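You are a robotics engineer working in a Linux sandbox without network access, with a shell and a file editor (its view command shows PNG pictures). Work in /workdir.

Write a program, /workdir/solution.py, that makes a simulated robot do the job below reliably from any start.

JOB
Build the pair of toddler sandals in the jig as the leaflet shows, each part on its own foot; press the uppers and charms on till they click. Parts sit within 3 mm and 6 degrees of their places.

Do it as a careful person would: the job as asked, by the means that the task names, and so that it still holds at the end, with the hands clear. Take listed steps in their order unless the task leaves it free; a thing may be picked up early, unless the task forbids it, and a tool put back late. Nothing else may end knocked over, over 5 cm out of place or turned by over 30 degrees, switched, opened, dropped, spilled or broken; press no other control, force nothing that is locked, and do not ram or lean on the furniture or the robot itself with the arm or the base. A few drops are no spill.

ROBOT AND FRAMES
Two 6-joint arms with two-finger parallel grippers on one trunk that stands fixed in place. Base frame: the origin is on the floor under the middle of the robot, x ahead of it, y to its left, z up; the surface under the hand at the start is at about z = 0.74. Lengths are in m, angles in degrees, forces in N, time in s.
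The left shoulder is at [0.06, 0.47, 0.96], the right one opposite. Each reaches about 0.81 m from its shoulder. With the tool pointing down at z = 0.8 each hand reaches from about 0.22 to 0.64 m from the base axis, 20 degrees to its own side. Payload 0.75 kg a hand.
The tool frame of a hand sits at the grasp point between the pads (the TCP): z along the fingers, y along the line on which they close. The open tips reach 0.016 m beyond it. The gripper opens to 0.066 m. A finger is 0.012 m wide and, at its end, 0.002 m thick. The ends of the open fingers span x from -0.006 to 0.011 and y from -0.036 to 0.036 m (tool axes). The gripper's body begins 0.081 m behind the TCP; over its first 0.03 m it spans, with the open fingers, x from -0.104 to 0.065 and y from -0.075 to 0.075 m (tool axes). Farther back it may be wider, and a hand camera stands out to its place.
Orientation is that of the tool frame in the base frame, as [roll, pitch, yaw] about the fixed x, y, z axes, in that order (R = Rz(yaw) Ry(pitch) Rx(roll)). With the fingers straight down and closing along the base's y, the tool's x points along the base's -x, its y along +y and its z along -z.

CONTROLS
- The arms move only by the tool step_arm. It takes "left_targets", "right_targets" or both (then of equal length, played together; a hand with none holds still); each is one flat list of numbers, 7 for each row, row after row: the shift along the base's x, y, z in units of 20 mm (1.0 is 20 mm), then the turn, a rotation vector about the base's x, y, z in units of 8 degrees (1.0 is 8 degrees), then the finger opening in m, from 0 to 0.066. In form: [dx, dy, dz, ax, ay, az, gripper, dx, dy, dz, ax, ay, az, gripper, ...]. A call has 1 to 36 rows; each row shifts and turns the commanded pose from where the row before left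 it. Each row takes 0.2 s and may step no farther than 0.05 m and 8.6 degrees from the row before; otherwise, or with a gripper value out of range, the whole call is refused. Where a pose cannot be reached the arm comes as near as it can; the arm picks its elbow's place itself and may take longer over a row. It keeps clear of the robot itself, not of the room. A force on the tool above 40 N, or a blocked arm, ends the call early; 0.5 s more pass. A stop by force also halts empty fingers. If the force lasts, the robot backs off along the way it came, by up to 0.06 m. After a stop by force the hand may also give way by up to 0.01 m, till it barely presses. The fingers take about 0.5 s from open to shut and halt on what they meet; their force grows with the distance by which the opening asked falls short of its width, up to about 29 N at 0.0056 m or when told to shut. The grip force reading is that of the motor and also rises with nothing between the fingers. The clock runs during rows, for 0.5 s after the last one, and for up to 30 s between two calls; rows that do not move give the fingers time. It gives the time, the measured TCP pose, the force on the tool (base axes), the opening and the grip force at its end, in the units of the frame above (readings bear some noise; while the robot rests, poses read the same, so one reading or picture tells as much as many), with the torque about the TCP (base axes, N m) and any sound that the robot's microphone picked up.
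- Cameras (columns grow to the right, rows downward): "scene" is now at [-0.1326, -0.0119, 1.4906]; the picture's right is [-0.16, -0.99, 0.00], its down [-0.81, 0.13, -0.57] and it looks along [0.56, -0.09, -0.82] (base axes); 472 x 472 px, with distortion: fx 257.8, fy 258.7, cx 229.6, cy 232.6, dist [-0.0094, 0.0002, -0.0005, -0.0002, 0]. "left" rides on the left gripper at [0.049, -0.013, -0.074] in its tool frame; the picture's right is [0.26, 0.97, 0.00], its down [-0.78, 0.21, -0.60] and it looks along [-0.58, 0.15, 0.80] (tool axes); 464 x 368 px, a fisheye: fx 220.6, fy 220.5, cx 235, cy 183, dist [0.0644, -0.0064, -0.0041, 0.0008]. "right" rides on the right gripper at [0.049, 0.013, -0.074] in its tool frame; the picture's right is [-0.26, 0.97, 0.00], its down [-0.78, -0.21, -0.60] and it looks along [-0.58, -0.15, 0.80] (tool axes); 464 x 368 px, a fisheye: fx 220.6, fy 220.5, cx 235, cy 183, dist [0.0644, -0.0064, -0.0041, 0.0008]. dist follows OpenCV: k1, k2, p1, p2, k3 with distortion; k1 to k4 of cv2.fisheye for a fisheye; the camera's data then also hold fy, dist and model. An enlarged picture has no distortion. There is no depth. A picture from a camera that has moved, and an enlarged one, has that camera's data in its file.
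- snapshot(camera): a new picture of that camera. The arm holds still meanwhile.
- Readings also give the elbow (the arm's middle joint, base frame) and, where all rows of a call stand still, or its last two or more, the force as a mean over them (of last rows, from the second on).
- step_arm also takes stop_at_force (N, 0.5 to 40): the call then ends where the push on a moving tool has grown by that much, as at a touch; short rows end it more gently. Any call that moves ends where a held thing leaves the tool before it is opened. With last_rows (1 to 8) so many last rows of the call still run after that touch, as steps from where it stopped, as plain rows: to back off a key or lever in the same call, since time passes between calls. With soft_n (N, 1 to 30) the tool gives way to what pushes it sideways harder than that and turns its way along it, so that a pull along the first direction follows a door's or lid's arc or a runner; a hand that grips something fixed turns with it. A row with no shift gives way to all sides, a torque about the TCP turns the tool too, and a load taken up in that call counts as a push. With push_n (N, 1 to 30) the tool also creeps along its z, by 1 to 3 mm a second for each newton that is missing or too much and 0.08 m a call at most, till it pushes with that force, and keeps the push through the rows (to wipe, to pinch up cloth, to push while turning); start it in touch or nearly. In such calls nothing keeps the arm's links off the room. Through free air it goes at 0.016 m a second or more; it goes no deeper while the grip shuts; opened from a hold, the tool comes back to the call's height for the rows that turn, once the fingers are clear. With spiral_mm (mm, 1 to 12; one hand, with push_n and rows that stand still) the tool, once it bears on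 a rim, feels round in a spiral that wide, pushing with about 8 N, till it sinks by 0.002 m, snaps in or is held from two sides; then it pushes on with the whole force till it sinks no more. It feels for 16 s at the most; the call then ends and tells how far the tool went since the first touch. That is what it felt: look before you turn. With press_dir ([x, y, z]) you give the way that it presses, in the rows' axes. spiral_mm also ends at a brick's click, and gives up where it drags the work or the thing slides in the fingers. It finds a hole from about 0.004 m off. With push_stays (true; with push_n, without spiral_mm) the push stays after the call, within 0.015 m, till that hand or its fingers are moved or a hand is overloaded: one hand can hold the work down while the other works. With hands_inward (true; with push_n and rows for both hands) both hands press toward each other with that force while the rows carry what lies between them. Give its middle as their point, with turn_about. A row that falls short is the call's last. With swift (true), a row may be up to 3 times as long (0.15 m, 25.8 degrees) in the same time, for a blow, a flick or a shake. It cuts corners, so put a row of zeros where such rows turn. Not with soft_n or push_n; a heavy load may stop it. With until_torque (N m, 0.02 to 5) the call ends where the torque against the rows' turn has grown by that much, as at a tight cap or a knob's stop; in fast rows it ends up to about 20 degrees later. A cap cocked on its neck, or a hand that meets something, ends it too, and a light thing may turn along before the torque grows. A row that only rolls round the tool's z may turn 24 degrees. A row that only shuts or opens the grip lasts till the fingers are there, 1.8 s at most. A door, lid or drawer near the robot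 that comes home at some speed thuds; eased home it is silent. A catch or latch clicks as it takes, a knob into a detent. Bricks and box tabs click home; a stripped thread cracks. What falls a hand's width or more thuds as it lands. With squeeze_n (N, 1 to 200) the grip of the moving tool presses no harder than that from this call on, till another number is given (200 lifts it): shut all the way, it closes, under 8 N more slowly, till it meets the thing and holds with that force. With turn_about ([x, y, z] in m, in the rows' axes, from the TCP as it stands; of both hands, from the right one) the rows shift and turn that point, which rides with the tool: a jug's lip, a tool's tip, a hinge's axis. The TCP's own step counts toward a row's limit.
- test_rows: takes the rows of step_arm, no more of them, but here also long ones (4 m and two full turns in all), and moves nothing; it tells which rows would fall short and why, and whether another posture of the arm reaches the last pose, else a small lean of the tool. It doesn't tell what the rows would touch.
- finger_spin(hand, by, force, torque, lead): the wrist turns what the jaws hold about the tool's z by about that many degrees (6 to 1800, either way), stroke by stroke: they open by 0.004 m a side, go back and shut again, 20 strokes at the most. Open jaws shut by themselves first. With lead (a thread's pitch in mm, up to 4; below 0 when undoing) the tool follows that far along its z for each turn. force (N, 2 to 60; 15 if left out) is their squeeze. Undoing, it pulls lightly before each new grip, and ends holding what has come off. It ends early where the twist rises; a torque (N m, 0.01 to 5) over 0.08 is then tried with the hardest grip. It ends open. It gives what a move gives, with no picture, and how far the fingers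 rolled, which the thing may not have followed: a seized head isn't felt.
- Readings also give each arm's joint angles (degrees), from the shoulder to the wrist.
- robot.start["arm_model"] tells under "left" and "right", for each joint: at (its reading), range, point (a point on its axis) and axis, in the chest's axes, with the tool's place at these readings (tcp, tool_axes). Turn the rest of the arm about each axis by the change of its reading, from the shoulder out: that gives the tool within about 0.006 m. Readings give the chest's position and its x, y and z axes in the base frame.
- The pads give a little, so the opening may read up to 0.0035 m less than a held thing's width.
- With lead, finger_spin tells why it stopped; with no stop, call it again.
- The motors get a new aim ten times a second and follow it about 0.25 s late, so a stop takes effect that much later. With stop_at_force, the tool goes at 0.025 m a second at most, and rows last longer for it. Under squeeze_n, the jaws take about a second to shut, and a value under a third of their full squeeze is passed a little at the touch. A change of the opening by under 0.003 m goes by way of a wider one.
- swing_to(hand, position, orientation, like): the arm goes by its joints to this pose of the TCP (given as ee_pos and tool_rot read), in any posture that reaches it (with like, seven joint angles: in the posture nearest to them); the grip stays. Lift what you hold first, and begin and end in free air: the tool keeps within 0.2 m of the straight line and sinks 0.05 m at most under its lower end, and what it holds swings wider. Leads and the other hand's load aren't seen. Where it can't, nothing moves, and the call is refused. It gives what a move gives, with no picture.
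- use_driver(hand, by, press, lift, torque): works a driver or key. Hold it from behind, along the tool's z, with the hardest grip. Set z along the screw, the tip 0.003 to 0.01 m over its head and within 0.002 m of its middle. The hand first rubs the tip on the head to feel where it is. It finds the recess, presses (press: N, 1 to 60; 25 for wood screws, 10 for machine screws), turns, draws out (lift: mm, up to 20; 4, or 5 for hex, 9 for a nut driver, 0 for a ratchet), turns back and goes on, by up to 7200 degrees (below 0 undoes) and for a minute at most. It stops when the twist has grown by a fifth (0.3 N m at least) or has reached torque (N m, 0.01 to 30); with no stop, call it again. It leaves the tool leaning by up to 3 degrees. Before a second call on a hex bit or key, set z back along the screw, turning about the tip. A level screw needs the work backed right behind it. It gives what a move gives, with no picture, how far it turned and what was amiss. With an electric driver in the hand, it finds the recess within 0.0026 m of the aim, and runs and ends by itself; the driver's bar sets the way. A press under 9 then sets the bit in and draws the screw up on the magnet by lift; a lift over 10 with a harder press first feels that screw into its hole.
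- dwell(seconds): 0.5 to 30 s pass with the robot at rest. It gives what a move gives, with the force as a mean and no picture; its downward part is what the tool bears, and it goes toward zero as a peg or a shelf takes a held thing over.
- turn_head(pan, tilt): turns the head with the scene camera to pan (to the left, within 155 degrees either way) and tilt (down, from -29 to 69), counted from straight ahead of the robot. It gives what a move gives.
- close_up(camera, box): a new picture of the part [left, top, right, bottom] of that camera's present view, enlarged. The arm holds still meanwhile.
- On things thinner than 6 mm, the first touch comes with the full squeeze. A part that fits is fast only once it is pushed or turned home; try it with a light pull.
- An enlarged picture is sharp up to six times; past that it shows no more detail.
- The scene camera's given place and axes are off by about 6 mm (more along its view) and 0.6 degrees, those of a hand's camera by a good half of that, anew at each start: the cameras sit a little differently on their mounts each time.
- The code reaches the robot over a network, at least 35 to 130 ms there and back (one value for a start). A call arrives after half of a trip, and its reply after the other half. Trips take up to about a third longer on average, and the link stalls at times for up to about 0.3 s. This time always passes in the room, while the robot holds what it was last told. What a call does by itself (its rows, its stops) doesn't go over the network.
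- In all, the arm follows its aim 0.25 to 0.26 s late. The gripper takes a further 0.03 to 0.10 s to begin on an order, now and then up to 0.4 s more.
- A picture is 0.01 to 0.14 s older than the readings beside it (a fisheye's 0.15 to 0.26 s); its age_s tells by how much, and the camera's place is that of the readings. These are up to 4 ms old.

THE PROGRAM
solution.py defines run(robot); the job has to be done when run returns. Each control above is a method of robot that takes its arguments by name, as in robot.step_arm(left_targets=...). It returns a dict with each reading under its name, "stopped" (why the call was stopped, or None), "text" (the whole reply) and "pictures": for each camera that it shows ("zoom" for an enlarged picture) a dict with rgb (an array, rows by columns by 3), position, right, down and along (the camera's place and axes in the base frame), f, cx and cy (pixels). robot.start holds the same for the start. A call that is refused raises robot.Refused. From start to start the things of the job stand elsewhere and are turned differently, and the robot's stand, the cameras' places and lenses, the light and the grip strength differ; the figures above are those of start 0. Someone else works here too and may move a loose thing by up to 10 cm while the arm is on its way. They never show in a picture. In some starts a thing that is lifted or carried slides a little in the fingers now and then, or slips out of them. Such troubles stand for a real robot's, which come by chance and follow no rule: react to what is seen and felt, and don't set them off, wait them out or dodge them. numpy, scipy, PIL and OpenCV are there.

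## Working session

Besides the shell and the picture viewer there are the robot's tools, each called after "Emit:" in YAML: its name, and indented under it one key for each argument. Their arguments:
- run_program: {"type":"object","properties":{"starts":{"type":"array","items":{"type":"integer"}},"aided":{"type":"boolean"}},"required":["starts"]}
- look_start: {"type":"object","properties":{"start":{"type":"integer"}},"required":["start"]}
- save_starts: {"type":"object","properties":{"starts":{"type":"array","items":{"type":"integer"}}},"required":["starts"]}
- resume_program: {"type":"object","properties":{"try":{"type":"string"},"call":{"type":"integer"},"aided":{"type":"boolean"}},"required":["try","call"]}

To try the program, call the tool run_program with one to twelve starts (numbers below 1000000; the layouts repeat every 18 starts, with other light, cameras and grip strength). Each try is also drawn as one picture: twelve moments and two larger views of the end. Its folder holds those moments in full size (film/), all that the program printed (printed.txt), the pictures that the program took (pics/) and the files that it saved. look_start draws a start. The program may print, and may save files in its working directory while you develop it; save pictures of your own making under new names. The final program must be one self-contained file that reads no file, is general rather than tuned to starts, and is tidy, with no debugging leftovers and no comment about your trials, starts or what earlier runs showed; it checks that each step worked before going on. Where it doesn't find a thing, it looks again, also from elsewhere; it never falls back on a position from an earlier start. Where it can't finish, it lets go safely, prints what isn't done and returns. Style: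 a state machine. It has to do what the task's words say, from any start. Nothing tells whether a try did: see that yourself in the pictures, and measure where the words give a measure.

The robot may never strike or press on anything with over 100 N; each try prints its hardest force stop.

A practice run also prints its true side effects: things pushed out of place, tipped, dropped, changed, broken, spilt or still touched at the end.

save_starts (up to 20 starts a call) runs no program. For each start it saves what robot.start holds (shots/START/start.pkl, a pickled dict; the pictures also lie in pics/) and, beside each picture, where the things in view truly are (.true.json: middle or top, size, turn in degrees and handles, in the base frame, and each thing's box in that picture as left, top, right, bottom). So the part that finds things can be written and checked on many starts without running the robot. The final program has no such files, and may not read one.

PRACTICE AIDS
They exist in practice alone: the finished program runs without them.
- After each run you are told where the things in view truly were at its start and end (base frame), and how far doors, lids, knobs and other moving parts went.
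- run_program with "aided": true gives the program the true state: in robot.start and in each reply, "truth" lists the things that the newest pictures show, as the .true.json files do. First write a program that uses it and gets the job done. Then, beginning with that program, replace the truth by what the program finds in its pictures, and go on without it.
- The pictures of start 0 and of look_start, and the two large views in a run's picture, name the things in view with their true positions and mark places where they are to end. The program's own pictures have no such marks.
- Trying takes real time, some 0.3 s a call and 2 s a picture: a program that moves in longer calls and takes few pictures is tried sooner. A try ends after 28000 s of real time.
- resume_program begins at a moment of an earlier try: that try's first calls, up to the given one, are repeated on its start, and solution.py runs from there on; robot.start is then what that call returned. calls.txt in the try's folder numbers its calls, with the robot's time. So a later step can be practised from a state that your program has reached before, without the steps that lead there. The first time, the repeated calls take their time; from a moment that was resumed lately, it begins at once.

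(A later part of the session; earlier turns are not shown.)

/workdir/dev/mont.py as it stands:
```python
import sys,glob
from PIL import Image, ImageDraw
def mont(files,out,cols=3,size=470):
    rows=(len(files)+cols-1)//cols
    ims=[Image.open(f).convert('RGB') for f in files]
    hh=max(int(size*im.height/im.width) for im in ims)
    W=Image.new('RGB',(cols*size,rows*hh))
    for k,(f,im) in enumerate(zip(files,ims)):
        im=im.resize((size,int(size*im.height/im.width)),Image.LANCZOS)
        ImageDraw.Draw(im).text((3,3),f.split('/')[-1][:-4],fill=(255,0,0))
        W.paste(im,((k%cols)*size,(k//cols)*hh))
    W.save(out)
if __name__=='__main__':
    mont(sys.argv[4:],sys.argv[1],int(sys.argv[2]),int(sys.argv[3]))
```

```bash
cd /workdir && cat src/40_vision.py dev/lib.py dev/bundle.py dev/data.py
```

```text
# ---------------------------------------------------------------- pictures and colours

WOOD = np.array([200.0, 165.0, 112.0])
# hue and its tolerance, then the ranges of saturation and of brightness, in a picture balanced on the table's wood
LOOKS = np.array([
    (0, 999, -1, 2, -1, 9),              # any
    (0, 999, -1, 2, -1, 0.24),           # black
    (0, 999, -1, 0.4, 0.1, 0.55),        # grey
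    (0, 999, -1, 0.27, 0.5, 9),          # white
    (28, 8, 0.6, 2, 0.1, 0.78),          # brown
    (181, 14, 0.35, 2, 0.12, 9),         # teal
    (192, 14, 0.35, 2, 0.12, 9),         # cyan
    (232, 20, 0.35, 2, 0.08, 9),         # navy
    (19, 9, 0.55, 2, 0.25, 9),           # orange
    (51, 8, 0.5, 2, 0.35, 9),            # yellow
    (274, 18, 0.25, 2, 0.2, 9),          # purple
    (337, 18, 0.17, 0.62, 0.4, 9),       # pink
    (125, 35, 0.22, 2, 0.1, 9),          # green
    (358, 11, 0.5, 2, 0.2, 9),           # red
    (36, 9, 0.27, 0.6, 0.35, 9),         # wood
], np.float32)


def likeness(hsv, colour):
    """How well pixels match a colour, from 0 to 1. The colour may be an array that fits the pixels' shape."""
    hue, tolerance, s_low, s_high, v_low, v_high = np.moveaxis(LOOKS[colour], -1, 0)
    h, s, v = hsv[..., 0], hsv[..., 1], hsv[..., 2]
    return (np.clip(0.5 + (tolerance - np.abs(wrap(h - hue))) / (0.7 * np.minimum(tolerance, 20)), 0, 1)
            * np.clip(0.5 + np.minimum(s - s_low, s_high - s) / 0.12, 0, 1)
            * np.clip(0.5 + np.minimum(v - v_low, v_high - v) / 0.1, 0, 1))


def wood_gain(rgb):
    """Gains that give the table's wood its standard colour, or None where too little wood is in view."""
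    pixels = rgb[::3, ::3].reshape(-1, 1, 3).astype(np.float32)
    h, s, v = cv2.cvtColor(pixels, cv2.COLOR_RGB2HSV)[:, 0].T
    woody = (h > 12) & (h < 62) & (s > 0.2) & (s < 0.66) & (v > 60)
    if woody.mean() < 0.06:
        return None
    return WOOD / np.median(pixels[woody & (v >= np.median(v[woody])), 0], axis=0)


class Picture:
    """One picture; `mount` is the camera's pose in the frame that carries it."""

    def __init__(self, data, gain=None):
        self.raw = data['rgb']
        self.size = np.array(self.raw.shape[1::-1])
        self.focal = np.array([data['f'], data.get('fy', data['f'])], float)
        self.centre = np.array([data['cx'], data['cy']], float)
        self.dist = data.get('dist')
        self.fisheye = data.get('model') == 'fisheye'
        axes = np.array([data['right'], data['down'], data['along']], float).T
        self.stated = pose(data['position'], Rotation.from_matrix(axes).as_matrix())
        self.mount = self.stated
        self.gain = wood_gain(self.raw) if gain is None else gain
        if self.gain is None:
            self.gain = np.ones(3)
        self.rgb = (self.raw * (self.gain / 255)).astype(np.float32)
        self._maps = {}

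    def colour_map(self, colour):
        if colour not in self._maps:
            self._maps[colour] = likeness(cv2.cvtColor(self.rgb, cv2.COLOR_RGB2HSV), colour)
        return self._maps[colour]

    def colour_maps(self, colours, pad):
        return np.array([np.pad(cv2.GaussianBlur(self.colour_map(c), (0, 0), 1.0), pad) for c in colours])

    def _bent(self, angle):
        """Distance from the picture's centre, in focal lengths, of a ray at this angle to the axis."""
        if self.fisheye:
            return angle * np.polyval([*self.dist[::-1], 1], angle ** 2)
        r = np.tan(np.minimum(angle, 1.4))
        return r if self.dist is None else r * np.polyval([self.dist[1], self.dist[0], 1], np.minimum(r, 2) ** 2)

    def project(self, points):
        """Pixels of points given in the camera's axes."""
        r = np.maximum(np.hypot(points[..., 0], points[..., 1]), 1e-12)
        scale = self._bent(np.minimum(np.arctan2(r, points[..., 2]), 1.5)) / r
        return self.centre + self.focal * points[..., :2] * scale[..., None]

    def rays(self, pixels):
        xy = (pixels - self.centre) / self.focal
        r = np.maximum(np.hypot(xy[..., 0], xy[..., 1]), 1e-12)
        table = np.linspace(0, 1.4, 2000)
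        angle = np.interp(r, self._bent(table), table)
        return np.concatenate([xy * (np.sin(angle) / r)[..., None], np.cos(angle)[..., None]], -1)

    def shows(self, pixels, margin=3):
        inside = ((pixels > margin) & (pixels < self.size - 1 - margin)).all(-1)
        return inside & (np.linalg.norm(pixels - self.centre, axis=-1) < 1.12 * self.focal[0]) if self.fisheye else inside

    def sample(self, pixels):
        pixels = pixels.astype(np.float32)
        return cv2.remap(self.rgb, pixels[..., 0], pixels[..., 1], cv2.INTER_LINEAR, borderMode=cv2.BORDER_REPLICATE)


# ---------------------------------------------------------------- fitting meshes to pictures

class Body:
    """A mesh at a pose, in the room or (carried) in the frame that carries the camera.

    `doubt` tells how far a fit may move it; None holds it fixed. A mute body only hides others."""

    def __init__(self, mesh, T, doubt=None, carried=False, mute=False):
        self.mesh, self.T, self.prior, self.doubt, self.carried, self.mute = mesh, T, T, doubt, carried, mute
        self.seen, self.support = 0, 0.0

    def in_camera(self, picture, eye):
        return inverse(picture.mount) @ (self.T if self.carried else inverse(eye) @ self.T)


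def cast(rays, bodies, poses):
    """Distance, colour and body index of the first thing that each ray meets."""
    depth = np.full(len(rays), np.inf)
    colour, owner = np.zeros(len(rays), int), np.full(len(rays), -1)
    for k, (body, T) in enumerate(zip(bodies, poses)):
        mesh = body.mesh
        middle = apply(T, mesh.middle)
        near = np.flatnonzero(middle @ middle - (rays @ middle) ** 2 < mesh.radius ** 2)
        if not len(near):
            continue
        a, b, c = apply(T, mesh.vertices)[mesh.faces].transpose(1, 0, 2)
        sides = np.array([np.cross(a, b), np.cross(b, c), np.cross(c, a)])
        volume = np.einsum('ij,ij->i', sides[0], c)
        sides = (sides * np.sign(volume)[:, None]).transpose(0, 2, 1).astype(np.float32)
        for chunk in np.array_split(near, 1 + len(near) * len(volume) // 400000):
            d = rays[chunk].astype(np.float32)
            u, v, w = d @ sides[0], d @ sides[1], d @ sides[2]
            i, j = np.nonzero(np.minimum(np.minimum(u, v), w) > 0)
            t = np.abs(volume[j]) / (u[i, j] + v[i, j] + w[i, j])
            order = np.argsort(-t)
            i, j, t = chunk[i[order]], j[order], t[order]
            nearer = t < depth[i]
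            depth[i[nearer]], colour[i[nearer]], owner[i[nearer]] = t[nearer], mesh.colours[j[nearer]], k
    return depth, colour, owner


class Edges:
    """Points on the bodies' visible colour edges in one picture."""

    def __init__(self, picture, eye, bodies, spacing=4.0):
        poses = [body.in_camera(picture, eye) for body in bodies]
        found = [self._candidates(picture, k, body.mesh, T, spacing)
                 for k, (body, T) in enumerate(zip(bodies, poses)) if not body.mute]
        owner, ends, share, local, point, pixel, normal = (np.concatenate(column) for column in zip(*found))
        rays = picture.rays(np.concatenate([pixel, pixel - 0.3 * normal, pixel + 0.3 * normal]))
        depth, colour, hit = (a.reshape(3, -1) for a in cast(rays, bodies, poses))
        mute = np.array([body.mute for body in bodies] + [False])
        keep = ((depth[0] > np.linalg.norm(point, axis=1) - 0.4 * MM) & (colour[1] != colour[2])
                & (((hit[1] == owner) & (colour[1] > 0)) | ((hit[2] == owner) & (colour[2] > 0))) & ~mute[hit[1:]].any(0))
        swap = (hit[1] != owner) | (colour[1] == 0)
        self.picture, self.owner, self.local = picture, owner[keep], local[keep]
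        self.ends, self.share = ends[keep], share[keep]
        self.normal = np.where(swap[:, None], -normal, normal)[keep]
        self.inside, self.outside = np.where(swap, colour[2], colour[1])[keep], np.where(swap, colour[1], colour[2])[keep]

    @staticmethod
    def _candidates(picture, k, mesh, T, spacing):
        v = apply(T, mesh.vertices)
        a, b, c, d = mesh.edges.T
        plane = np.cross(v[a], v[b])
        drawn = (c < 0) | (np.einsum('ij,ij->i', plane, v[c]) * np.einsum('ij,ij->i', plane, v[d]) > 0)
        ends = mesh.edges[drawn & (v[a, 2] > 0.005) & (v[b, 2] > 0.005), :2]
        length = np.linalg.norm(picture.project(v[ends[:, 0]]) - picture.project(v[ends[:, 1]]), axis=1)
        run = np.r_[0, np.cumsum(np.minimum(length, 600))]
        at = np.arange(spacing / 2, run[-1], spacing)
        which = np.searchsorted(run, at) - 1
        ends, share = ends[which], ((at - run[which]) / np.diff(run)[which])[:, None]
        local = mesh.vertices[ends[:, 0]] * (1 - share) + mesh.vertices[ends[:, 1]] * share
        point = apply(T, local)
        pixel = picture.project(point)
        along = picture.project(point + 0.01 * (v[ends[:, 1]] - v[ends[:, 0]])) - pixel
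        normal = along[:, ::-1] * (1, -1) / np.maximum(np.linalg.norm(along, axis=1, keepdims=True), 1e-12)
        keep = picture.shows(pixel)
        return [column[keep] for column in (np.full(len(at), k), ends, share, local, point, pixel, normal)]

    def locate(self, eye, bodies):
        self.poses = np.array([body.in_camera(self.picture, eye) for body in bodies])[self.owner]
        self.point = np.einsum('nij,nj->ni', self.poses[:, :3, :3], self.local) + self.poses[:, :3, 3]
        self.pixel = self.picture.project(self.point)

    def search(self, reach):
        """Looks across each edge for the step between its two colours."""
        gap = 4
        offsets = np.arange(-reach - gap / 2, reach + gap / 2 + 0.1, 0.5)
        line = self.pixel[:, None] + offsets[:, None] * self.normal[:, None]
        side = (self.normal[:, ::-1] * (1, -1))[:, None]
        rgb = sum(self.picture.sample(line + k * side) for k in (-0.8, 0, 0.8)) / 3
        hsv = cv2.cvtColor(rgb, cv2.COLOR_RGB2HSV)
        slope = np.linalg.norm(rgb[:, 2:] - rgb[:, :-2], axis=2)
        before, here, after = (slope[:, gap - 1 + k:len(offsets) - gap - 1 + k] for k in (-1, 0, 1))
        inner, outer = likeness(hsv, self.inside[:, None]), likeness(hsv, self.outside[:, None])
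        n = here.shape[1]
        inner_here = np.maximum(inner[:, :n], inner[:, 2:n + 2])
        inner_there = np.minimum(inner[:, -n:], inner[:, -n - 2:-2])
        outer_there = np.maximum(outer[:, -n:], outer[:, -n - 2:-2])
        match = inner_here * (1 - 0.85 * inner_there) * (0.4 + 0.6 * outer_there)
        strength = np.minimum(here / 0.05, 1) * match * (here >= before) * (here > after)
        offsets = offsets[gap:-gap]
        best = (strength * np.sqrt(here) * np.exp(-(offsets / reach) ** 2)).argmax(1)
        before, here, after, self.weight = (a[np.arange(len(best)), best] for a in (before, here, after, strength))
        fine = 0.25 * (after - before) / np.maximum(2 * here - before - after, 1e-9)
        self.found = self.pixel + (offsets[best] + np.clip(fine, -0.25, 0.25))[:, None] * self.normal

    def slide(self, span, step=2):
        """The shift in the picture that puts most edges on their colours, and the share that it puts there."""
        pad = span + 8
        maps = self.picture.colour_maps(np.unique(self.inside), pad)
        layer = np.searchsorted(np.unique(self.inside), self.inside)[:, None]
        shifts = np.mgrid[-span:span + 1:step, -span:span + 1:step].reshape(2, -1).T
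        score = 0
        for sign in (1, -1):
            x, y = np.round(self.pixel - sign * 2.5 * self.normal + pad).astype(int).T
            score = score + sign * maps[layer, y[:, None] + shifts[:, 1], x[:, None] + shifts[:, 0]].mean(0)
        best = (score * (1 - 0.15 * (shifts ** 2).sum(1) / max(span, 1) ** 2)).argmax()
        return shifts[best], score[best]

    def misses(self):
        return np.einsum('ij,ij->i', self.found - self.pixel, self.normal)

    def slopes(self):
        """Change of each edge's position in the picture with the point's place in the camera's axes."""
        moved = self.picture.project(self.point[:, None] + 1e-5 * np.eye(3))
        return np.einsum('nkj,nj->nk', moved - self.pixel[:, None], self.normal) / 1e-5


def fit(pictures, eye, doubt, bodies, reaches=(10, 6, 4, 2.5), spacing=4.0):
    """Moves the camera's carrier (`eye`) and the bodies till their edges lie on those in the pictures.

    Returns the eye's pose and its covariance. Each body is told how many edge points it has in view
    (`seen`) and which share of them was found in place (`support`)."""
    prior = eye
    doubts = np.concatenate([np.full(6, 1e-7) if d is None else d for d in [doubt] + [b.doubt for b in bodies]])
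    in_room = np.array([not body.carried for body in bodies])
    for reach in reaches:
        sets = [Edges(picture, eye, bodies, spacing) for picture in pictures]
        sets = [edges for edges in sets if len(edges.owner)]
        for edges in sets:
            edges.locate(eye, bodies)
            edges.search(reach)
        for scale in (reach / 2, reach / 4, reach / 6):
            offset = np.concatenate([untwist(inverse(prior) @ eye)] + [untwist(inverse(b.prior) @ b.T) for b in bodies])
            normal, pull = np.diag(doubts ** -2.0), -offset / doubts ** 2
            for edges in sets:
                miss, slope = edges.misses(), edges.slopes()
                rows = np.zeros((len(miss), len(bodies) + 1, 6))
                g = slope @ edges.picture.mount[:3, :3].T
                rows[:, 0] = -np.c_[g, np.cross(apply(edges.picture.mount, edges.point), g)] * in_room[edges.owner, None]
                g = np.einsum('ni,nij->nj', slope, edges.poses[:, :3, :3])
                rows[np.arange(len(miss)), edges.owner + 1] = np.c_[g, np.cross(edges.local, g)]
                rows = rows.reshape(len(miss), -1)
                weight = edges.weight / (1 + (miss / scale) ** 2) / max(1.0, scale) ** 2
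                normal += rows.T @ (rows * weight[:, None])
                pull += rows.T @ (miss * weight)
            covariance = np.linalg.inv(normal * np.outer(doubts, doubts)) * np.outer(doubts, doubts)
            steps = (covariance @ pull).reshape(-1, 6)
            eye = eye @ twist(steps[0])
            for body, step in zip(bodies, steps[1:]):
                body.T = body.T @ twist(step)
            for edges in sets:
                edges.locate(eye, bodies)
    for k, body in enumerate(bodies):
        good = [((edges.weight > 0.15) & (np.abs(edges.misses()) < 1.2))[edges.owner == k] for edges in sets]
        good = np.concatenate(good + [np.zeros(0, bool)])
        body.seen, body.support = len(good), good.mean() if len(good) else 0.0
        body.error = np.sqrt(np.diag(covariance)[6 * k + 6:6 * k + 12])
    return eye, covariance[:6, :6]


def aim(picture, eye, bodies, span):
    """Turns the eye so that the bodies in the room fall roughly where the picture shows them."""
    edges = Edges(picture, eye, bodies, spacing=6.0)
    if len(edges.owner) < 8:
        return eye
    edges.locate(eye, bodies)
    shift, _ = edges.slide(span)
    middle = np.median(edges.pixel, axis=0)
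    was, now = picture.rays(np.array([middle, middle + shift]))
    return eye @ picture.mount @ twist(np.r_[0, 0, 0, np.cross(now, was)]) @ inverse(picture.mount)
import glob, json, pickle, sys, time
def _src(upto):
    txt=''.join(open(f).read() for f in sorted(glob.glob('/workdir/src/[0-9]*.py')) if int(f.split('/')[-1][:2])<=upto)
    return txt.replace('#PARAMS',"S = {k: np.array(v, float) for k, v in json.load(open('/workdir/src/params.json')).items()}")
exec(compile(_src(99),'/tmp/all.py','exec')); open('/tmp/all.py','w').write(_src(99))
exec(open('/workdir/dev/data.py').read())
np.set_printoptions(precision=2,suppress=True,linewidth=200)
def overlay(pic,eye,bodies,scale=2,spacing=3,crop=None,found=True):
    im=cv2.resize(pic.raw,None,fx=scale,fy=scale,interpolation=cv2.INTER_CUBIC)
    e=Edges(pic,eye,bodies,spacing)
    if len(e.owner):
        e.locate(eye,bodies); e.search(2.5); m=e.misses()
        for p,w,d in zip(e.pixel,e.weight,m):
            c=(0,255,0) if (w>0.15 and abs(d)<1.2) else (255,0,255)
            cv2.circle(im,tuple(int(round(v*8)) for v in (p+0.5)*scale-0.5),6,c,-1,cv2.LINE_AA,3)
        if crop:
            sel=e.pixel if crop is True else e.pixel[e.owner==crop-1]
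            c=(sel.min(0)+sel.max(0))/2; h=np.ptp(sel,axis=0).max()/2+10
            a=np.maximum((c-h)*scale,0).astype(int); b=((c+h)*scale).astype(int); im=im[a[1]:b[1],a[0]:b[0]]
    return im
def sheet(ims,out,cols=3,size=500,labels=None):
    rows=(len(ims)+cols-1)//cols; hh=min(size,max(int(size*im.shape[0]/im.shape[1]) for im in ims)); W=np.zeros((rows*hh,cols*size,3),np.uint8)
    for k,im in enumerate(ims):
        s=min(size/im.shape[1],hh/im.shape[0]); im=cv2.resize(im,None,fx=s,fy=s,interpolation=cv2.INTER_AREA if s<1 else cv2.INTER_CUBIC)[:hh,:size].copy()
        if labels: cv2.putText(im,str(labels[k]),(3,14),0,0.45,(255,0,0),1,cv2.LINE_AA)
        W[(k//cols)*hh:(k//cols)*hh+im.shape[0],(k%cols)*size:(k%cols)*size+im.shape[1]]=im
    cv2.imwrite(out,W[...,::-1])
TNAME={'outsole':'outsole','midsole':'midsole','footbed':'footbed','toe cap':'toe cap','instep strap':'strap','heel cup':'heel cup'}
_M={}
def mesh_of(kind,foot='L',fresh=False):
    if fresh or (kind,foot) not in _M: _M[kind,foot]=jig_mesh() if kind=='jig' else part_mesh(kind,foot)
    return _M[kind,foot]
def kind_of(name):
    if name.endswith('cushion'): return name,'L'
    if name.endswith('charm'): return name.split()[0],'L'
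    return TNAME[name.split(' ',1)[1]],name[0].upper()
def true_pose(t):
    k=kind_of(t['name']); m=mesh_of(*k)
    T=flat(t['centre'][0],t['centre'][1],0.74,t['yaw'])
    return k,T@pose((-m.middle[0],-m.middle[1],0))
exec(open('/workdir/dev/lib.py').read())
JIGS={}
def jig_guess(start):
    T={t['name']:t['centre'] for t in truth(start)}
    return T
def bodies_for(start,jig=None,loose=1.0):
    B=[]
    for t in truth(start):
        k,T=true_pose(t); b=Body(mesh_of(*k),T,spread(0.35*loose,0.01,0.01,0.35*loose)); b.key=k; b.t=t; B.append(b)
    if jig is not None:
        b=Body(mesh_of('jig'),jig,spread(3,0.01,0.01,1)); b.key=('jig','L'); b.t=None; B.append(b)
    return B
def extra(B,kind,foot,x,y,yaw):
    b=Body(mesh_of(kind,foot),flat(x,y,0.74,yaw),spread(3,0.01,0.01,10)); b.key=(kind,foot); b.t=None; B.append(b); return b
def make_views():
    V=[]
    J0=flat(0.457,-0.110,0.748,-90)
    B=bodies_for(0,J0)
    V.append(dict(pics=[Picture(load(f)) for f in sorted(glob.glob('runs/002_start0/pics/*zoom.png'))[-3:]],eye=np.eye(4),doubt=spread(10,10,1,1),B=B,name='scene0'))
    for s in range(9):
        V.append(dict(pics=[Picture(load(f)) for f in sorted(glob.glob(f'runs/003_start{s}/pics/*zoom.png'))],eye=np.eye(4),doubt=spread(10,10,1,1),B=bodies_for(s,J0 if s==0 else None),name=f'scene{s}'))
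    files=sorted(glob.glob('runs/005_start0/pics/*zoom.png'))[:-1]+sorted(glob.glob('runs/006_start0/pics/*zoom.png'))[:-1]+sorted(glob.glob('runs/004_start0/pics/0[1-9]*right.png'))
    for f in files:
        if '005_start0/pics/030' in f or '005_start0/pics/064' in f: continue
        p=Picture(load(f)); eye=p.stated; p.mount=np.eye(4)
        B=bodies_for(0,J0)
        extra(B,'flower','L',0.4215,0.0095,1.4+0); extra(B,'heart','L',0.3145,-0.147,125.8+90)
        V.append(dict(pics=[p],eye=eye,doubt=spread(10,10,2.5,2.5),B=B,name=f[5:8]+f[-14:-4],hand=True))
    for v in V:
        ps=v['pics']
        v['B']=[b for b in v['B'] if any(p.shows(p.project(apply(b.in_camera(p,v['eye']),b.mesh.middle)),-120 if b.key[0] in('jig','outsole','midsole','footbed') else -40) and apply(b.in_camera(p,v['eye']),b.mesh.middle)[2]>0.03 for p in ps)]
    return V
def refit(v,first=False):
    for b in v['B']:
        b.mesh=mesh_of(*b.key)
        if b.t is not None: b.prior=true_pose(b.t)[1]
    if first:
        if v.get('hand'):
            v['eye']=aim(v['pics'][0],v['eye'],v['B'],120 if not v['pics'][0].fisheye else 30)
            v['eye'],_=fit(v['pics'],v['eye'],v['doubt'],v['B'],(24,16,10,6,4))
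        else: v['eye'],_=fit(v['pics'],v['eye'],v['doubt'],v['B'],(16,10,6,4))
    v['eye'],_=fit(v['pics'],v['eye'],v['doubt'],v['B'],(5,3))
def shape_jac(keys,free):
    J={}
    base={k:mesh_of(*k,fresh=True).vertices for k in keys}
    dep={'outline':['jig','outsole','midsole','footbed'],'pegs':['outsole','midsole','footbed','toe cap','strap','heel cup']}
    for k in keys: J[k]=np.zeros((len(base[k]),3,len(free)),np.float32)
    for n,(name,i) in enumerate(free):
        S[name][i]+=0.01
        for k in keys:
            if name=='outline' and k[0] not in dep[name]: continue
            if name.startswith(('toe cap','strap','heel cup')) and not name.startswith(k[0]): continue
            if name in CHARMS and name!=k[0]: continue
            m=jig_mesh() if k[0]=='jig' else part_mesh(*k)
            J[k][:,:,n]=(m.vertices-base[k])/0.01
        S[name][i]-=0.01
    return J
def step(V,free,reach=4,damp=1.0,prior=None):
    keys=sorted({b.key for v in V for b in v['B']}); J=shape_jac(keys,free); n=len(free)
    H=np.eye(n)*damp; g=np.zeros(n); tot=[]
    if prior: prior(H,g,free)
    for v in V:
        B=v['B']; eye=v['eye']
        for b in B: b.mesh=mesh_of(*b.key)
        doubts=np.concatenate([v['doubt']]+[b.doubt for b in B]); m=len(doubts)
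        off=np.concatenate([np.zeros(6)]+[untwist(inverse(b.prior)@b.T) for b in B])
        A=np.zeros((m+n,m+n)); r=np.zeros(m+n); A[:m,:m]=np.eye(m)*10; r[:m]=-off/doubts*10
        for p in v['pics']:
            e=Edges(p,eye,B,3)
            if not len(e.owner): continue
            e.locate(eye,B); e.search(reach); miss,slope=e.misses(),e.slopes()
            rows=np.zeros((len(miss),len(B)+1,6)); gg=slope@p.mount[:3,:3].T
            rows[:,0]=-np.c_[gg,np.cross(apply(p.mount,e.point),gg)]
            gg=np.einsum('ni,nij->nj',slope,e.poses[:,:3,:3]); rows[np.arange(len(miss)),e.owner+1]=np.c_[gg,np.cross(e.local,gg)]
            sh=np.zeros((len(miss),n))
            for k,b in enumerate(B):
                s=e.owner==k
                if s.any(): sh[s]=np.einsum('ni,nip->np',gg[s],J[b.key][e.ends[s,0]]*(1-e.share[s,:,None])+J[b.key][e.ends[s,1]]*e.share[s,:,None])
            X=np.c_[rows.reshape(len(miss),-1)*doubts,sh]; w=e.weight/(1+(miss/(reach/4))**2)
            A+=X.T@(X*w[:,None]); r+=X.T@(miss*w); tot.append(np.abs(miss[e.weight>0.15]))
        K=np.linalg.solve(A[:m,:m],np.c_[A[:m,m:],r[:m]])
        H+=A[m:,m:]-A[m:,:m]@K[:,:-1]; g+=r[m:]-A[m:,:m]@K[:,-1]
    d=np.linalg.solve(H,g)
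    for (name,i),x in zip(free,d): S[name][i]+=np.clip(x,-1.5,1.5)
    _M.clear(); tot=np.concatenate(tot)
    print('median miss',np.median(tot).round(3),'n',len(tot),'max step',np.abs(d).max().round(2),free[np.abs(d).argmax()],flush=True)
def save(): json.dump({k:np.round(v,3).tolist() for k,v in S.items()},open('/workdir/src/params.json','w'))
import json, glob, os, numpy as np, cv2
def load(png):
    c=json.load(open(png[:-4]+'.json')); c['rgb']=cv2.imread(png)[...,::-1].copy()
    for k in ('position','right','down','along'): c[k]=np.array(c[k],float)
    c['file']=png
    return c
def truth(start):
    seen={}
    for c in ['scene','left','right']:
        for t in json.load(open(f'/workdir/shots/{start}/pics/000_{c}.true.json'))['things']:
            seen[(t['name'],tuple(t['centre']))]=t
    return list(seen.values())
```

View /workdir/start0/pics/000_scene.png

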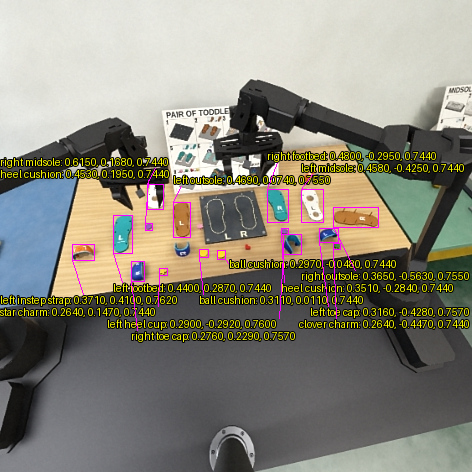

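```bash
cd /workdir && ls runs/002_start0/pics runs/004_start0/pics runs/005_start0/pics runs/006_start0/pics | grep -v json | tr '\n' ' '; cat dev/survey.py dev/exp1.py dev/exp2.py dev/exp3.py; cat /tmp/params0.json; ls /tmp/*.pkl /tmp/*.py
```

```text
runs/002_start0/pics: 000_left.png 000_right.png 000_scene.png 002_scene.png 003_zoom.png 004_zoom.png 005_zoom.png 006_zoom.png 007_zoom.png 008_zoom.png 009_zoom.png 010_zoom.png  runs/004_start0/pics: 000_left.png 000_right.png 000_scene.png 002_scene.png 005_zoom.png 006_zoom.png 008_zoom.png 009_zoom.png 012_zoom.png 013_zoom.png 017_right.png 018_zoom.png 020_right.png 021_zoom.png 024_right.png 025_zoom.png 027_right.png 028_zoom.png 030_right.png 031_zoom.png 035_right.png 036_zoom.png 039_right.png 040_zoom.png 044_right.png 045_zoom.png 100_right.png 102_right.png 104_right.png  runs/005_start0/pics: 000_left.png 000_right.png 000_scene.png 006_zoom.png 011_zoom.png 016_zoom.png 021_zoom.png 025_zoom.png 030_zoom.png 035_zoom.png 041_zoom.png 046_zoom.png 051_zoom.png 055_zoom.png 059_zoom.png 064_zoom.png 068_zoom.png 074_zoom.png 078_zoom.png 083_zoom.png 088_zoom.png 092_zoom.png 098_zoom.png 103_zoom.png 107_zoom.png  runs/006_start0/pics: 000_left.png 000_right.png 000_scene.png 006_zoom.png 011_zoom.png 015_zoom.png 020_zoom.png 025_zoom.png 030_zoom.png 035_zoom.png 040_zoom.png 046_zoom.png 051_zoom.png 056_zoom.png 061_zoom.png 066_zoom.png 069_zoom.png 074_zoom.png def run(robot):
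    s = robot.start
    t0=time.time()
    L = rows_between(np.array(s['left_ee_pos']), rpy(s['left_tool_rot']), [0.26,0.62,1.05], DOWN, 0.066, n=16)
    R = rows_between(np.array(s['right_ee_pos']), rpy(s['right_tool_rot']), [0.26,-0.62,1.05], DOWN, 0.066, n=16)
    r = robot.step_arm(left_targets=L, right_targets=R)
    print(time.time()-t0, r['left_ee_pos'], r['right_ee_pos'])
    r = robot.snapshot(camera='scene')
    cam = r['pictures']['scene']
    pickle.dump(r.get('truth'), open('truth.pkl','wb'))
    H,W = cam['rgb'].shape[:2]
    def zoom(P, half):
        u,v = project(cam, P)
        h = half*cam['f']/np.linalg.norm(np.array(P)-cam['position'])
        u=np.clip(u,h,W-h); v=np.clip(v,h,H-h)
        return robot.close_up(camera='scene', box=[float(u-h),float(v-h),float(u+h),float(v+h)])
    for y in (0.45,0.15,-0.15,-0.45):
        zoom([0.43,y,0.74],0.24)
    print(time.time()-t0)
def run(robot):
    log=[]
    L=Arm(robot,'left',log); A=Arm(robot,'right',log)
    L.via([0.26,0.62,1.05],DOWN)
    cam=robot.snapshot(camera='scene')['pictures']['scene']
    def pic(name,*a):
        r=robot.snapshot(camera=name); log.append(dict(kind='pic',cam={k:v for k,v in r['pictures'][name].items()})); return r['pictures'][name]
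    def show(tag):
        p,R=A.read()
        print(tag,'err mm',((p-A.p)*1000).round(1),'deg',np.degrees(Rot.from_matrix(R@A.R.T).as_rotvec()).round(2),'F',A.r['right_wrist_force'],'q',A.r['right_joint angles'],ik('right',p,R).round(1),A.r['stopped'])
    # side views of the gripper
    P=np.array([0.36,0.0,1.08]); los=P+[0,-0.08,0]-cam['position']; los/=np.linalg.norm(los)
    z=np.array([0.3,1,0.]); z-=los*(z@los); z/=np.linalg.norm(z)
    for y in (los,np.cross(z,los),-np.cross(z,los)):
        R=np.stack([np.cross(y,z),y,z],1)
        if ik('right',P,R) is None or abs(ik('right',P,R)[6])>170: print('skip'); continue
        A.via(P,R,hold=2); show('side')
        zoom_at(robot,'scene',cam,P-0.09*z,0.14)
        zoom_at(robot,'scene',cam,P-0.03*z,0.06)
    A.via([0.40,-0.15,0.95],DOWN)
    # views of the jig
    J=np.array([0.47,-0.11,0.75])
    for (dx,dy,dz,hd,tl,fl) in [(0,0,0.10,0,15,False),(0,0,0.06,0,30,False),(0,0,0.10,0,30,True),(0,0.04,0.06,0,35,True),(0,-0.04,0.05,0,35,True),(0,0,0.08,45,30,True),(0,0,0.08,90,30,True),(-0.03,0,0.15,0,20,True)]:
        A.via(J+[dx,dy,dz],tool(hd,tl,fl),hold=2); show('jig')
        c=pic('right')
        zoom_at(robot,'scene',cam,J+[-0.03,0,0.05],0.2)
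    A.via(J+[0,0,0.08],tool(0,30,True),hold=2); show('base')
    for i in range(3):
        A.go(A.p,hold=1); show('zero')
    for ax in range(3):
        for sg in (1,1,1,1,1,1,-1,-1,-1,-1,-1,-1,-1,-1):
            d=np.zeros(3); d[ax]=sg*0.001
            A.go(A.p+d); p,R=A.read(); print(ax,sg,((p-J)*1000).round(1),((p-A.p)*1000).round(1),A.r['right_wrist_force'])
    for g in (0.04,0.02,0.0):
        A.go(A.p,g=g,hold=2); print(A.r['right_width'],A.r['right_grasp_force']); c=pic('right')
    pickle.dump(log,open('log.pkl','wb'))
def run(robot):
    log=[]
    arms={h:Arm(robot,h,log) for h in SIDE}
    for h in SIDE:
        t=time.time(); r=arms[h].swing([0.3,0.45*SIDE[h],0.98],DOWN); print(r['text'][:300] if h=='left' else '', time.time()-t)
    parts=[('right','ltoe',[0.316,-0.428,0.757],0.055),('right','lheel',[0.29,-0.292,0.76],0.06),('left','rtoe',[0.276,0.229,0.757],0.055),('left','lstrap',[0.371,0.41,0.762],0.055)]
    for h,name,P,half in parts:
        A=arms[h]; P=np.array(P)
        for hd,tl,fl in [(0,35,True),(0,25,False),(90,20,False),(-90,20,False),(0,-15,True),(45,10,False),(-45,-10,True)]:
            R=tool(hd,tl,fl)
            v=R@np.array([-0.58,0.15*SIDE[h],0.80]); c=R@np.array([0.049,-0.013*SIDE[h],-0.074])
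            d=0.16
            while (P-d*v-c)[2]<0.83: d+=0.01
            p=P-d*v-c
            if not ok(h,p,R): print('skip',name,hd,tl,fl); continue
            if A.p[2]<0.87: A.go(A.p+[0,0,0.05])
            A.swing(p+[0,0,0.04],R); A.go(p,hold=1)
            cam=dict(robot.start['pictures'][h]); pp,RR=A.read()
            cam['position']=pp+RR@[0.049,-0.013*SIDE[h],-0.074]
            cam['right']=RR@[0.26*SIDE[h],0.97,0]; cam['down']=RR@[-0.78,0.21*SIDE[h],-0.6]; cam['along']=RR@[-0.58,0.15*SIDE[h],0.8]
            z=zoom_at(robot,h,cam,P,half)
            log.append(dict(kind='pic',name=name,cam=z))
    pickle.dump(log,open('log.pkl','wb'))
def run(robot):
    log=[]
    arms={h:Arm(robot,h,log) for h in SIDE}
    for h in SIDE: arms[h].swing([0.3,0.55*SIDE[h],0.98],DOWN)
    L,R=arms['left'],arms['right']
    top=lambda *hs:[(a,35,True) for a in hs]
    look(robot,L,[0.44,0.287,0.748],top(-20,-60,-90,20),0.2,[0.095],'footbed')
    look(robot,L,[0.615,0.168,0.748],top(-20,-60,-90,20),0.2,[0.095],'midsole')
    look(robot,L,[0.469,0.074,0.748],top(-30,-60,-90,20),0.2,[0.095],'outsole')
    look(robot,L,[0.469,0.074,0.755],[(-60,20,False)],0.2,[0.07],'outsole')
    look(robot,L,[0.453,0.195,0.748],top(-20,-60,-90,20),0.16,[0.028],'heelc')
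    look(robot,L,[0.264,0.147,0.748],top(-60,-90,20),0.16,[0.028],'star')
    look(robot,L,[0.445,0.012,0.748],top(-30,-60,-90,20),0.16,[0.035],'flower')
    look(robot,L,[0.311,0.011,0.748],top(-60,-90,20),0.16,[0.028],'ball')
    L.go(L.p+[0,0,0.08]); L.swing([0.3,0.55,0.98],DOWN)
    look(robot,R,[0.264,-0.447,0.748],top(60,90,120),0.16,[0.028],'clover')
    look(robot,R,[0.315,-0.145,0.748],top(30,60,90),0.16,[0.035],'heart')
    look(robot,R,[0.458,-0.425,0.748],top(30,60,90),0.2,[0.095],'midsole')
    look(robot,R,[0.365,-0.563,0.755],[(0,20,False),(-20,10,False)],0.16,[0.05],'outsole')
    look(robot,R,[0.47,-0.11,0.748],top(10,20,30),0.25,[0.135],'jig')
    look(robot,R,[0.47,-0.15,0.748],[(40,25,False)],0.16,[0.06],'jig')
    look(robot,R,[0.64,-0.19,0.79],[(10,10,False)],0.2,[0.06],'leaflet')
    # joint repeatability
    R.go(R.p+[0,0,0.05])
    p0=np.array([0.5,-0.1,0.86]); R0=tool(0,35,True); R.swing(p0,R0)
    q0=ik('right',p0,R0); I=[0,1,3,4,5,6]
    rng=np.random.default_rng(0)
    def path(qs):
        rows=[]
        for q in qs:
            p,Rm=fk('right',q); rows+=rows_between(R.p,R.R,p,Rm,R.g,n=1); R.p,R.R=p,Rm
        R.send(rows); p,Rm=R.read(); return ik('right',p,Rm)
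    band=np.array([0.3,0.7,0,0.5,0.3,0.3,0.3])
    sg=np.array([1,1,0,-1,1,-1,1])
    out=[]
    for mode in range(4):
        for k in range(10):
            qt=q0+rng.uniform(-0.5,0.5,7)*(band>0)
            if mode==0: qs=[qt-sg*(2*band+0.6)]*2+[qt]*2
            if mode==1: qs=[qt-sg*(2*band+0.6)]*2+[qt-sg*0.6,qt-sg*0.3,qt,qt]
            if mode==2: qs=[qt-sg*(2*band+1.5)]*2+[qt]*2
            if mode==3: qs=[qt+sg*(2*band+0.6)]*2+[qt]*2
            q=path(qs); p,_=R.read(); out.append((mode,q-qt,p-R.p))
        E=np.array([o[1][I] for o in out if o[0]==mode]); D=np.array([o[2] for o in out if o[0]==mode])*1000
        print(mode,E.mean(0).round(2),E.std(0).round(2),D.mean(0).round(2),D.std(0).round(2))
    pickle.dump(log,open('log.pkl','wb'))
{"outline": [0.5, -79.3, 8.59, -78.0, 15.05, -74.4, 20.7, -68.8, 24.14, -61.6, 24.64, -53.7, 23.03, -45.9, 22.22, -37.9, 21.61, -29.9, 21.41, -21.9, 21.72, -14.0, 23.33, -6.1, 25.76, 1.5, 28.28, 9.1, 30.5, 16.8, 31.31, 24.8, 31.31, 32.8, 31.11, 40.7, 30.8, 48.7, 30.6, 56.7, 29.09, 64.6, 25.55, 71.7, 19.39, 76.8, 11.62, 78.8, 3.54, 79.3, -4.34, 78.1, -11.92, 75.2, -18.58, 70.7, -23.94, 64.8, -27.37, 57.6, -28.78, 49.7, -29.69, 41.8, -31.01, 33.9, -31.31, 25.9, -31.21, 17.9, -30.3, 9.9, -29.29, 2.0, -28.18, -5.9, -27.07, -13.8, -26.46, -21.8, -25.86, -29.8, -25.25, -37.8, -24.95, -45.8, -24.74, -53.8, -23.74, -61.7, -20.3, -68.9, -14.64, -74.5, -7.47, -78.1], "pegs": [-24.1, 46.6, 24.1, 46.6, -24.9, 6.1, 20.6, 6.1, -20.1, -49.4, 16.9, -49.4], "peg": [2.0, 27, 30, 2.6], "ball hole": [0, 29, 14.3, 15.6], "heel hole": [0, -51.5, 11.6, 13.5], "ball cushion": [13.5, 14.5], "heel cushion": [11, 13], "star": [11.2, 10.9, 10.0, 8.6, 7.4, 6.5, 6.1], "flower": [10.9, 10.8, 10.5, 10.0, 9.4, 8.6, 8.0], "clover": [11.0, 10.9, 10.7, 10.3, 9.7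, 8.9, 7.6], "heart": [10.9, 9.6, 8.8, 8.3, 7.9, 7.9, 7.9, 8.0, 8.2, 8.6, 9.1, 9.7, 10.3, 10.8, 11.1, 11.1, 11.0, 10.6, 10.1, 9.4, 8.5, 7.4, 6.0, 4.9, 3.6], "socket": [4.8, 8.5], "stud": [7.5, 2.3, 3.5, 5.0], "toe cap": [39, -30, 31, 28, 50, -28.5, 30.5, 27, 60, -26, 29.8, 23.5, 68, -21, 27, 18, 74, -13.5, 23, 11.5, 78.5, -2, 12.5, 3], "toe cap shell": [2.7, 2.5, 1.2], "toe cap stud": [0.8, 50, 29], "strap": [-6, -27.7, 23, 37, 6, -29.5, 27, 38, 18, -31, 30.5, 37.5], "strap shell": [2.7, 2.5, 1.2], "strap stud": [-1.2, 6, 40], "heel cup": [-24.5, -38.0, 20.0, -24.3, -46.0, 29.0, -24.1, -54.0, 35.0, -23.0, -62.0, 39.0, -19.6, -69.0, 40.0, -14.0, -74.3, 40.0, -7.0, -77.8, 40.0, 0.5, -78.9, 40.0, 8.3, -77.6, 40.0, 14.7, -74.1, 40.0, 20.2, -68.5, 40.0, 23.5, -61.5, 40.0, 24.1, -53.7, 38.0, 22.6, -45.9, 34.0, 21.7, -36.0, 28.0, 21.1, -26.0, 20.0], "heel cup shell": [2.5, 1.2, 0.0], "jig": [108.7, 108, 8, 55.5, 5.5, 0.0], "jig line": [0.6], "jig pins": [12.4, 83.5, -34.6, 44, 35.8, 44, -30.4, -40, 27.4, -40, 5.6, -84], "jig pin": [3.5, 0, 3.5, 5, 1.2, 9], "jig letters": [-28.5, 29.5, -91.5, 20], "sole letter L": [-1.1, -21.6, 18], "sole letter R": [-1.1, -21.6, 18], "toe cap letters L": [-15, 16.5, 48.5, 10], "toe cap letters R": [-15, 16.5, 48.5, 10], "strap letters L": [-16, 14, 6, 11], "strap letters R": [-16, 14, 6, 11], "heel cup letter L": [0, 20, 16], "heel cup letter R": [0, 20, 16]}/tmp/V.pkl
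/tmp/all.py
/tmp/t.py
```

```bash
cd /workdir && python3 dev/mont.py /tmp/m1.png 3 500 runs/002_start0/pics/00[3-8]_zoom.png && python3 dev/mont.py /tmp/m2.png 5 340 runs/005_start0/pics/*_zoom.png
```

```text
(no output)
```

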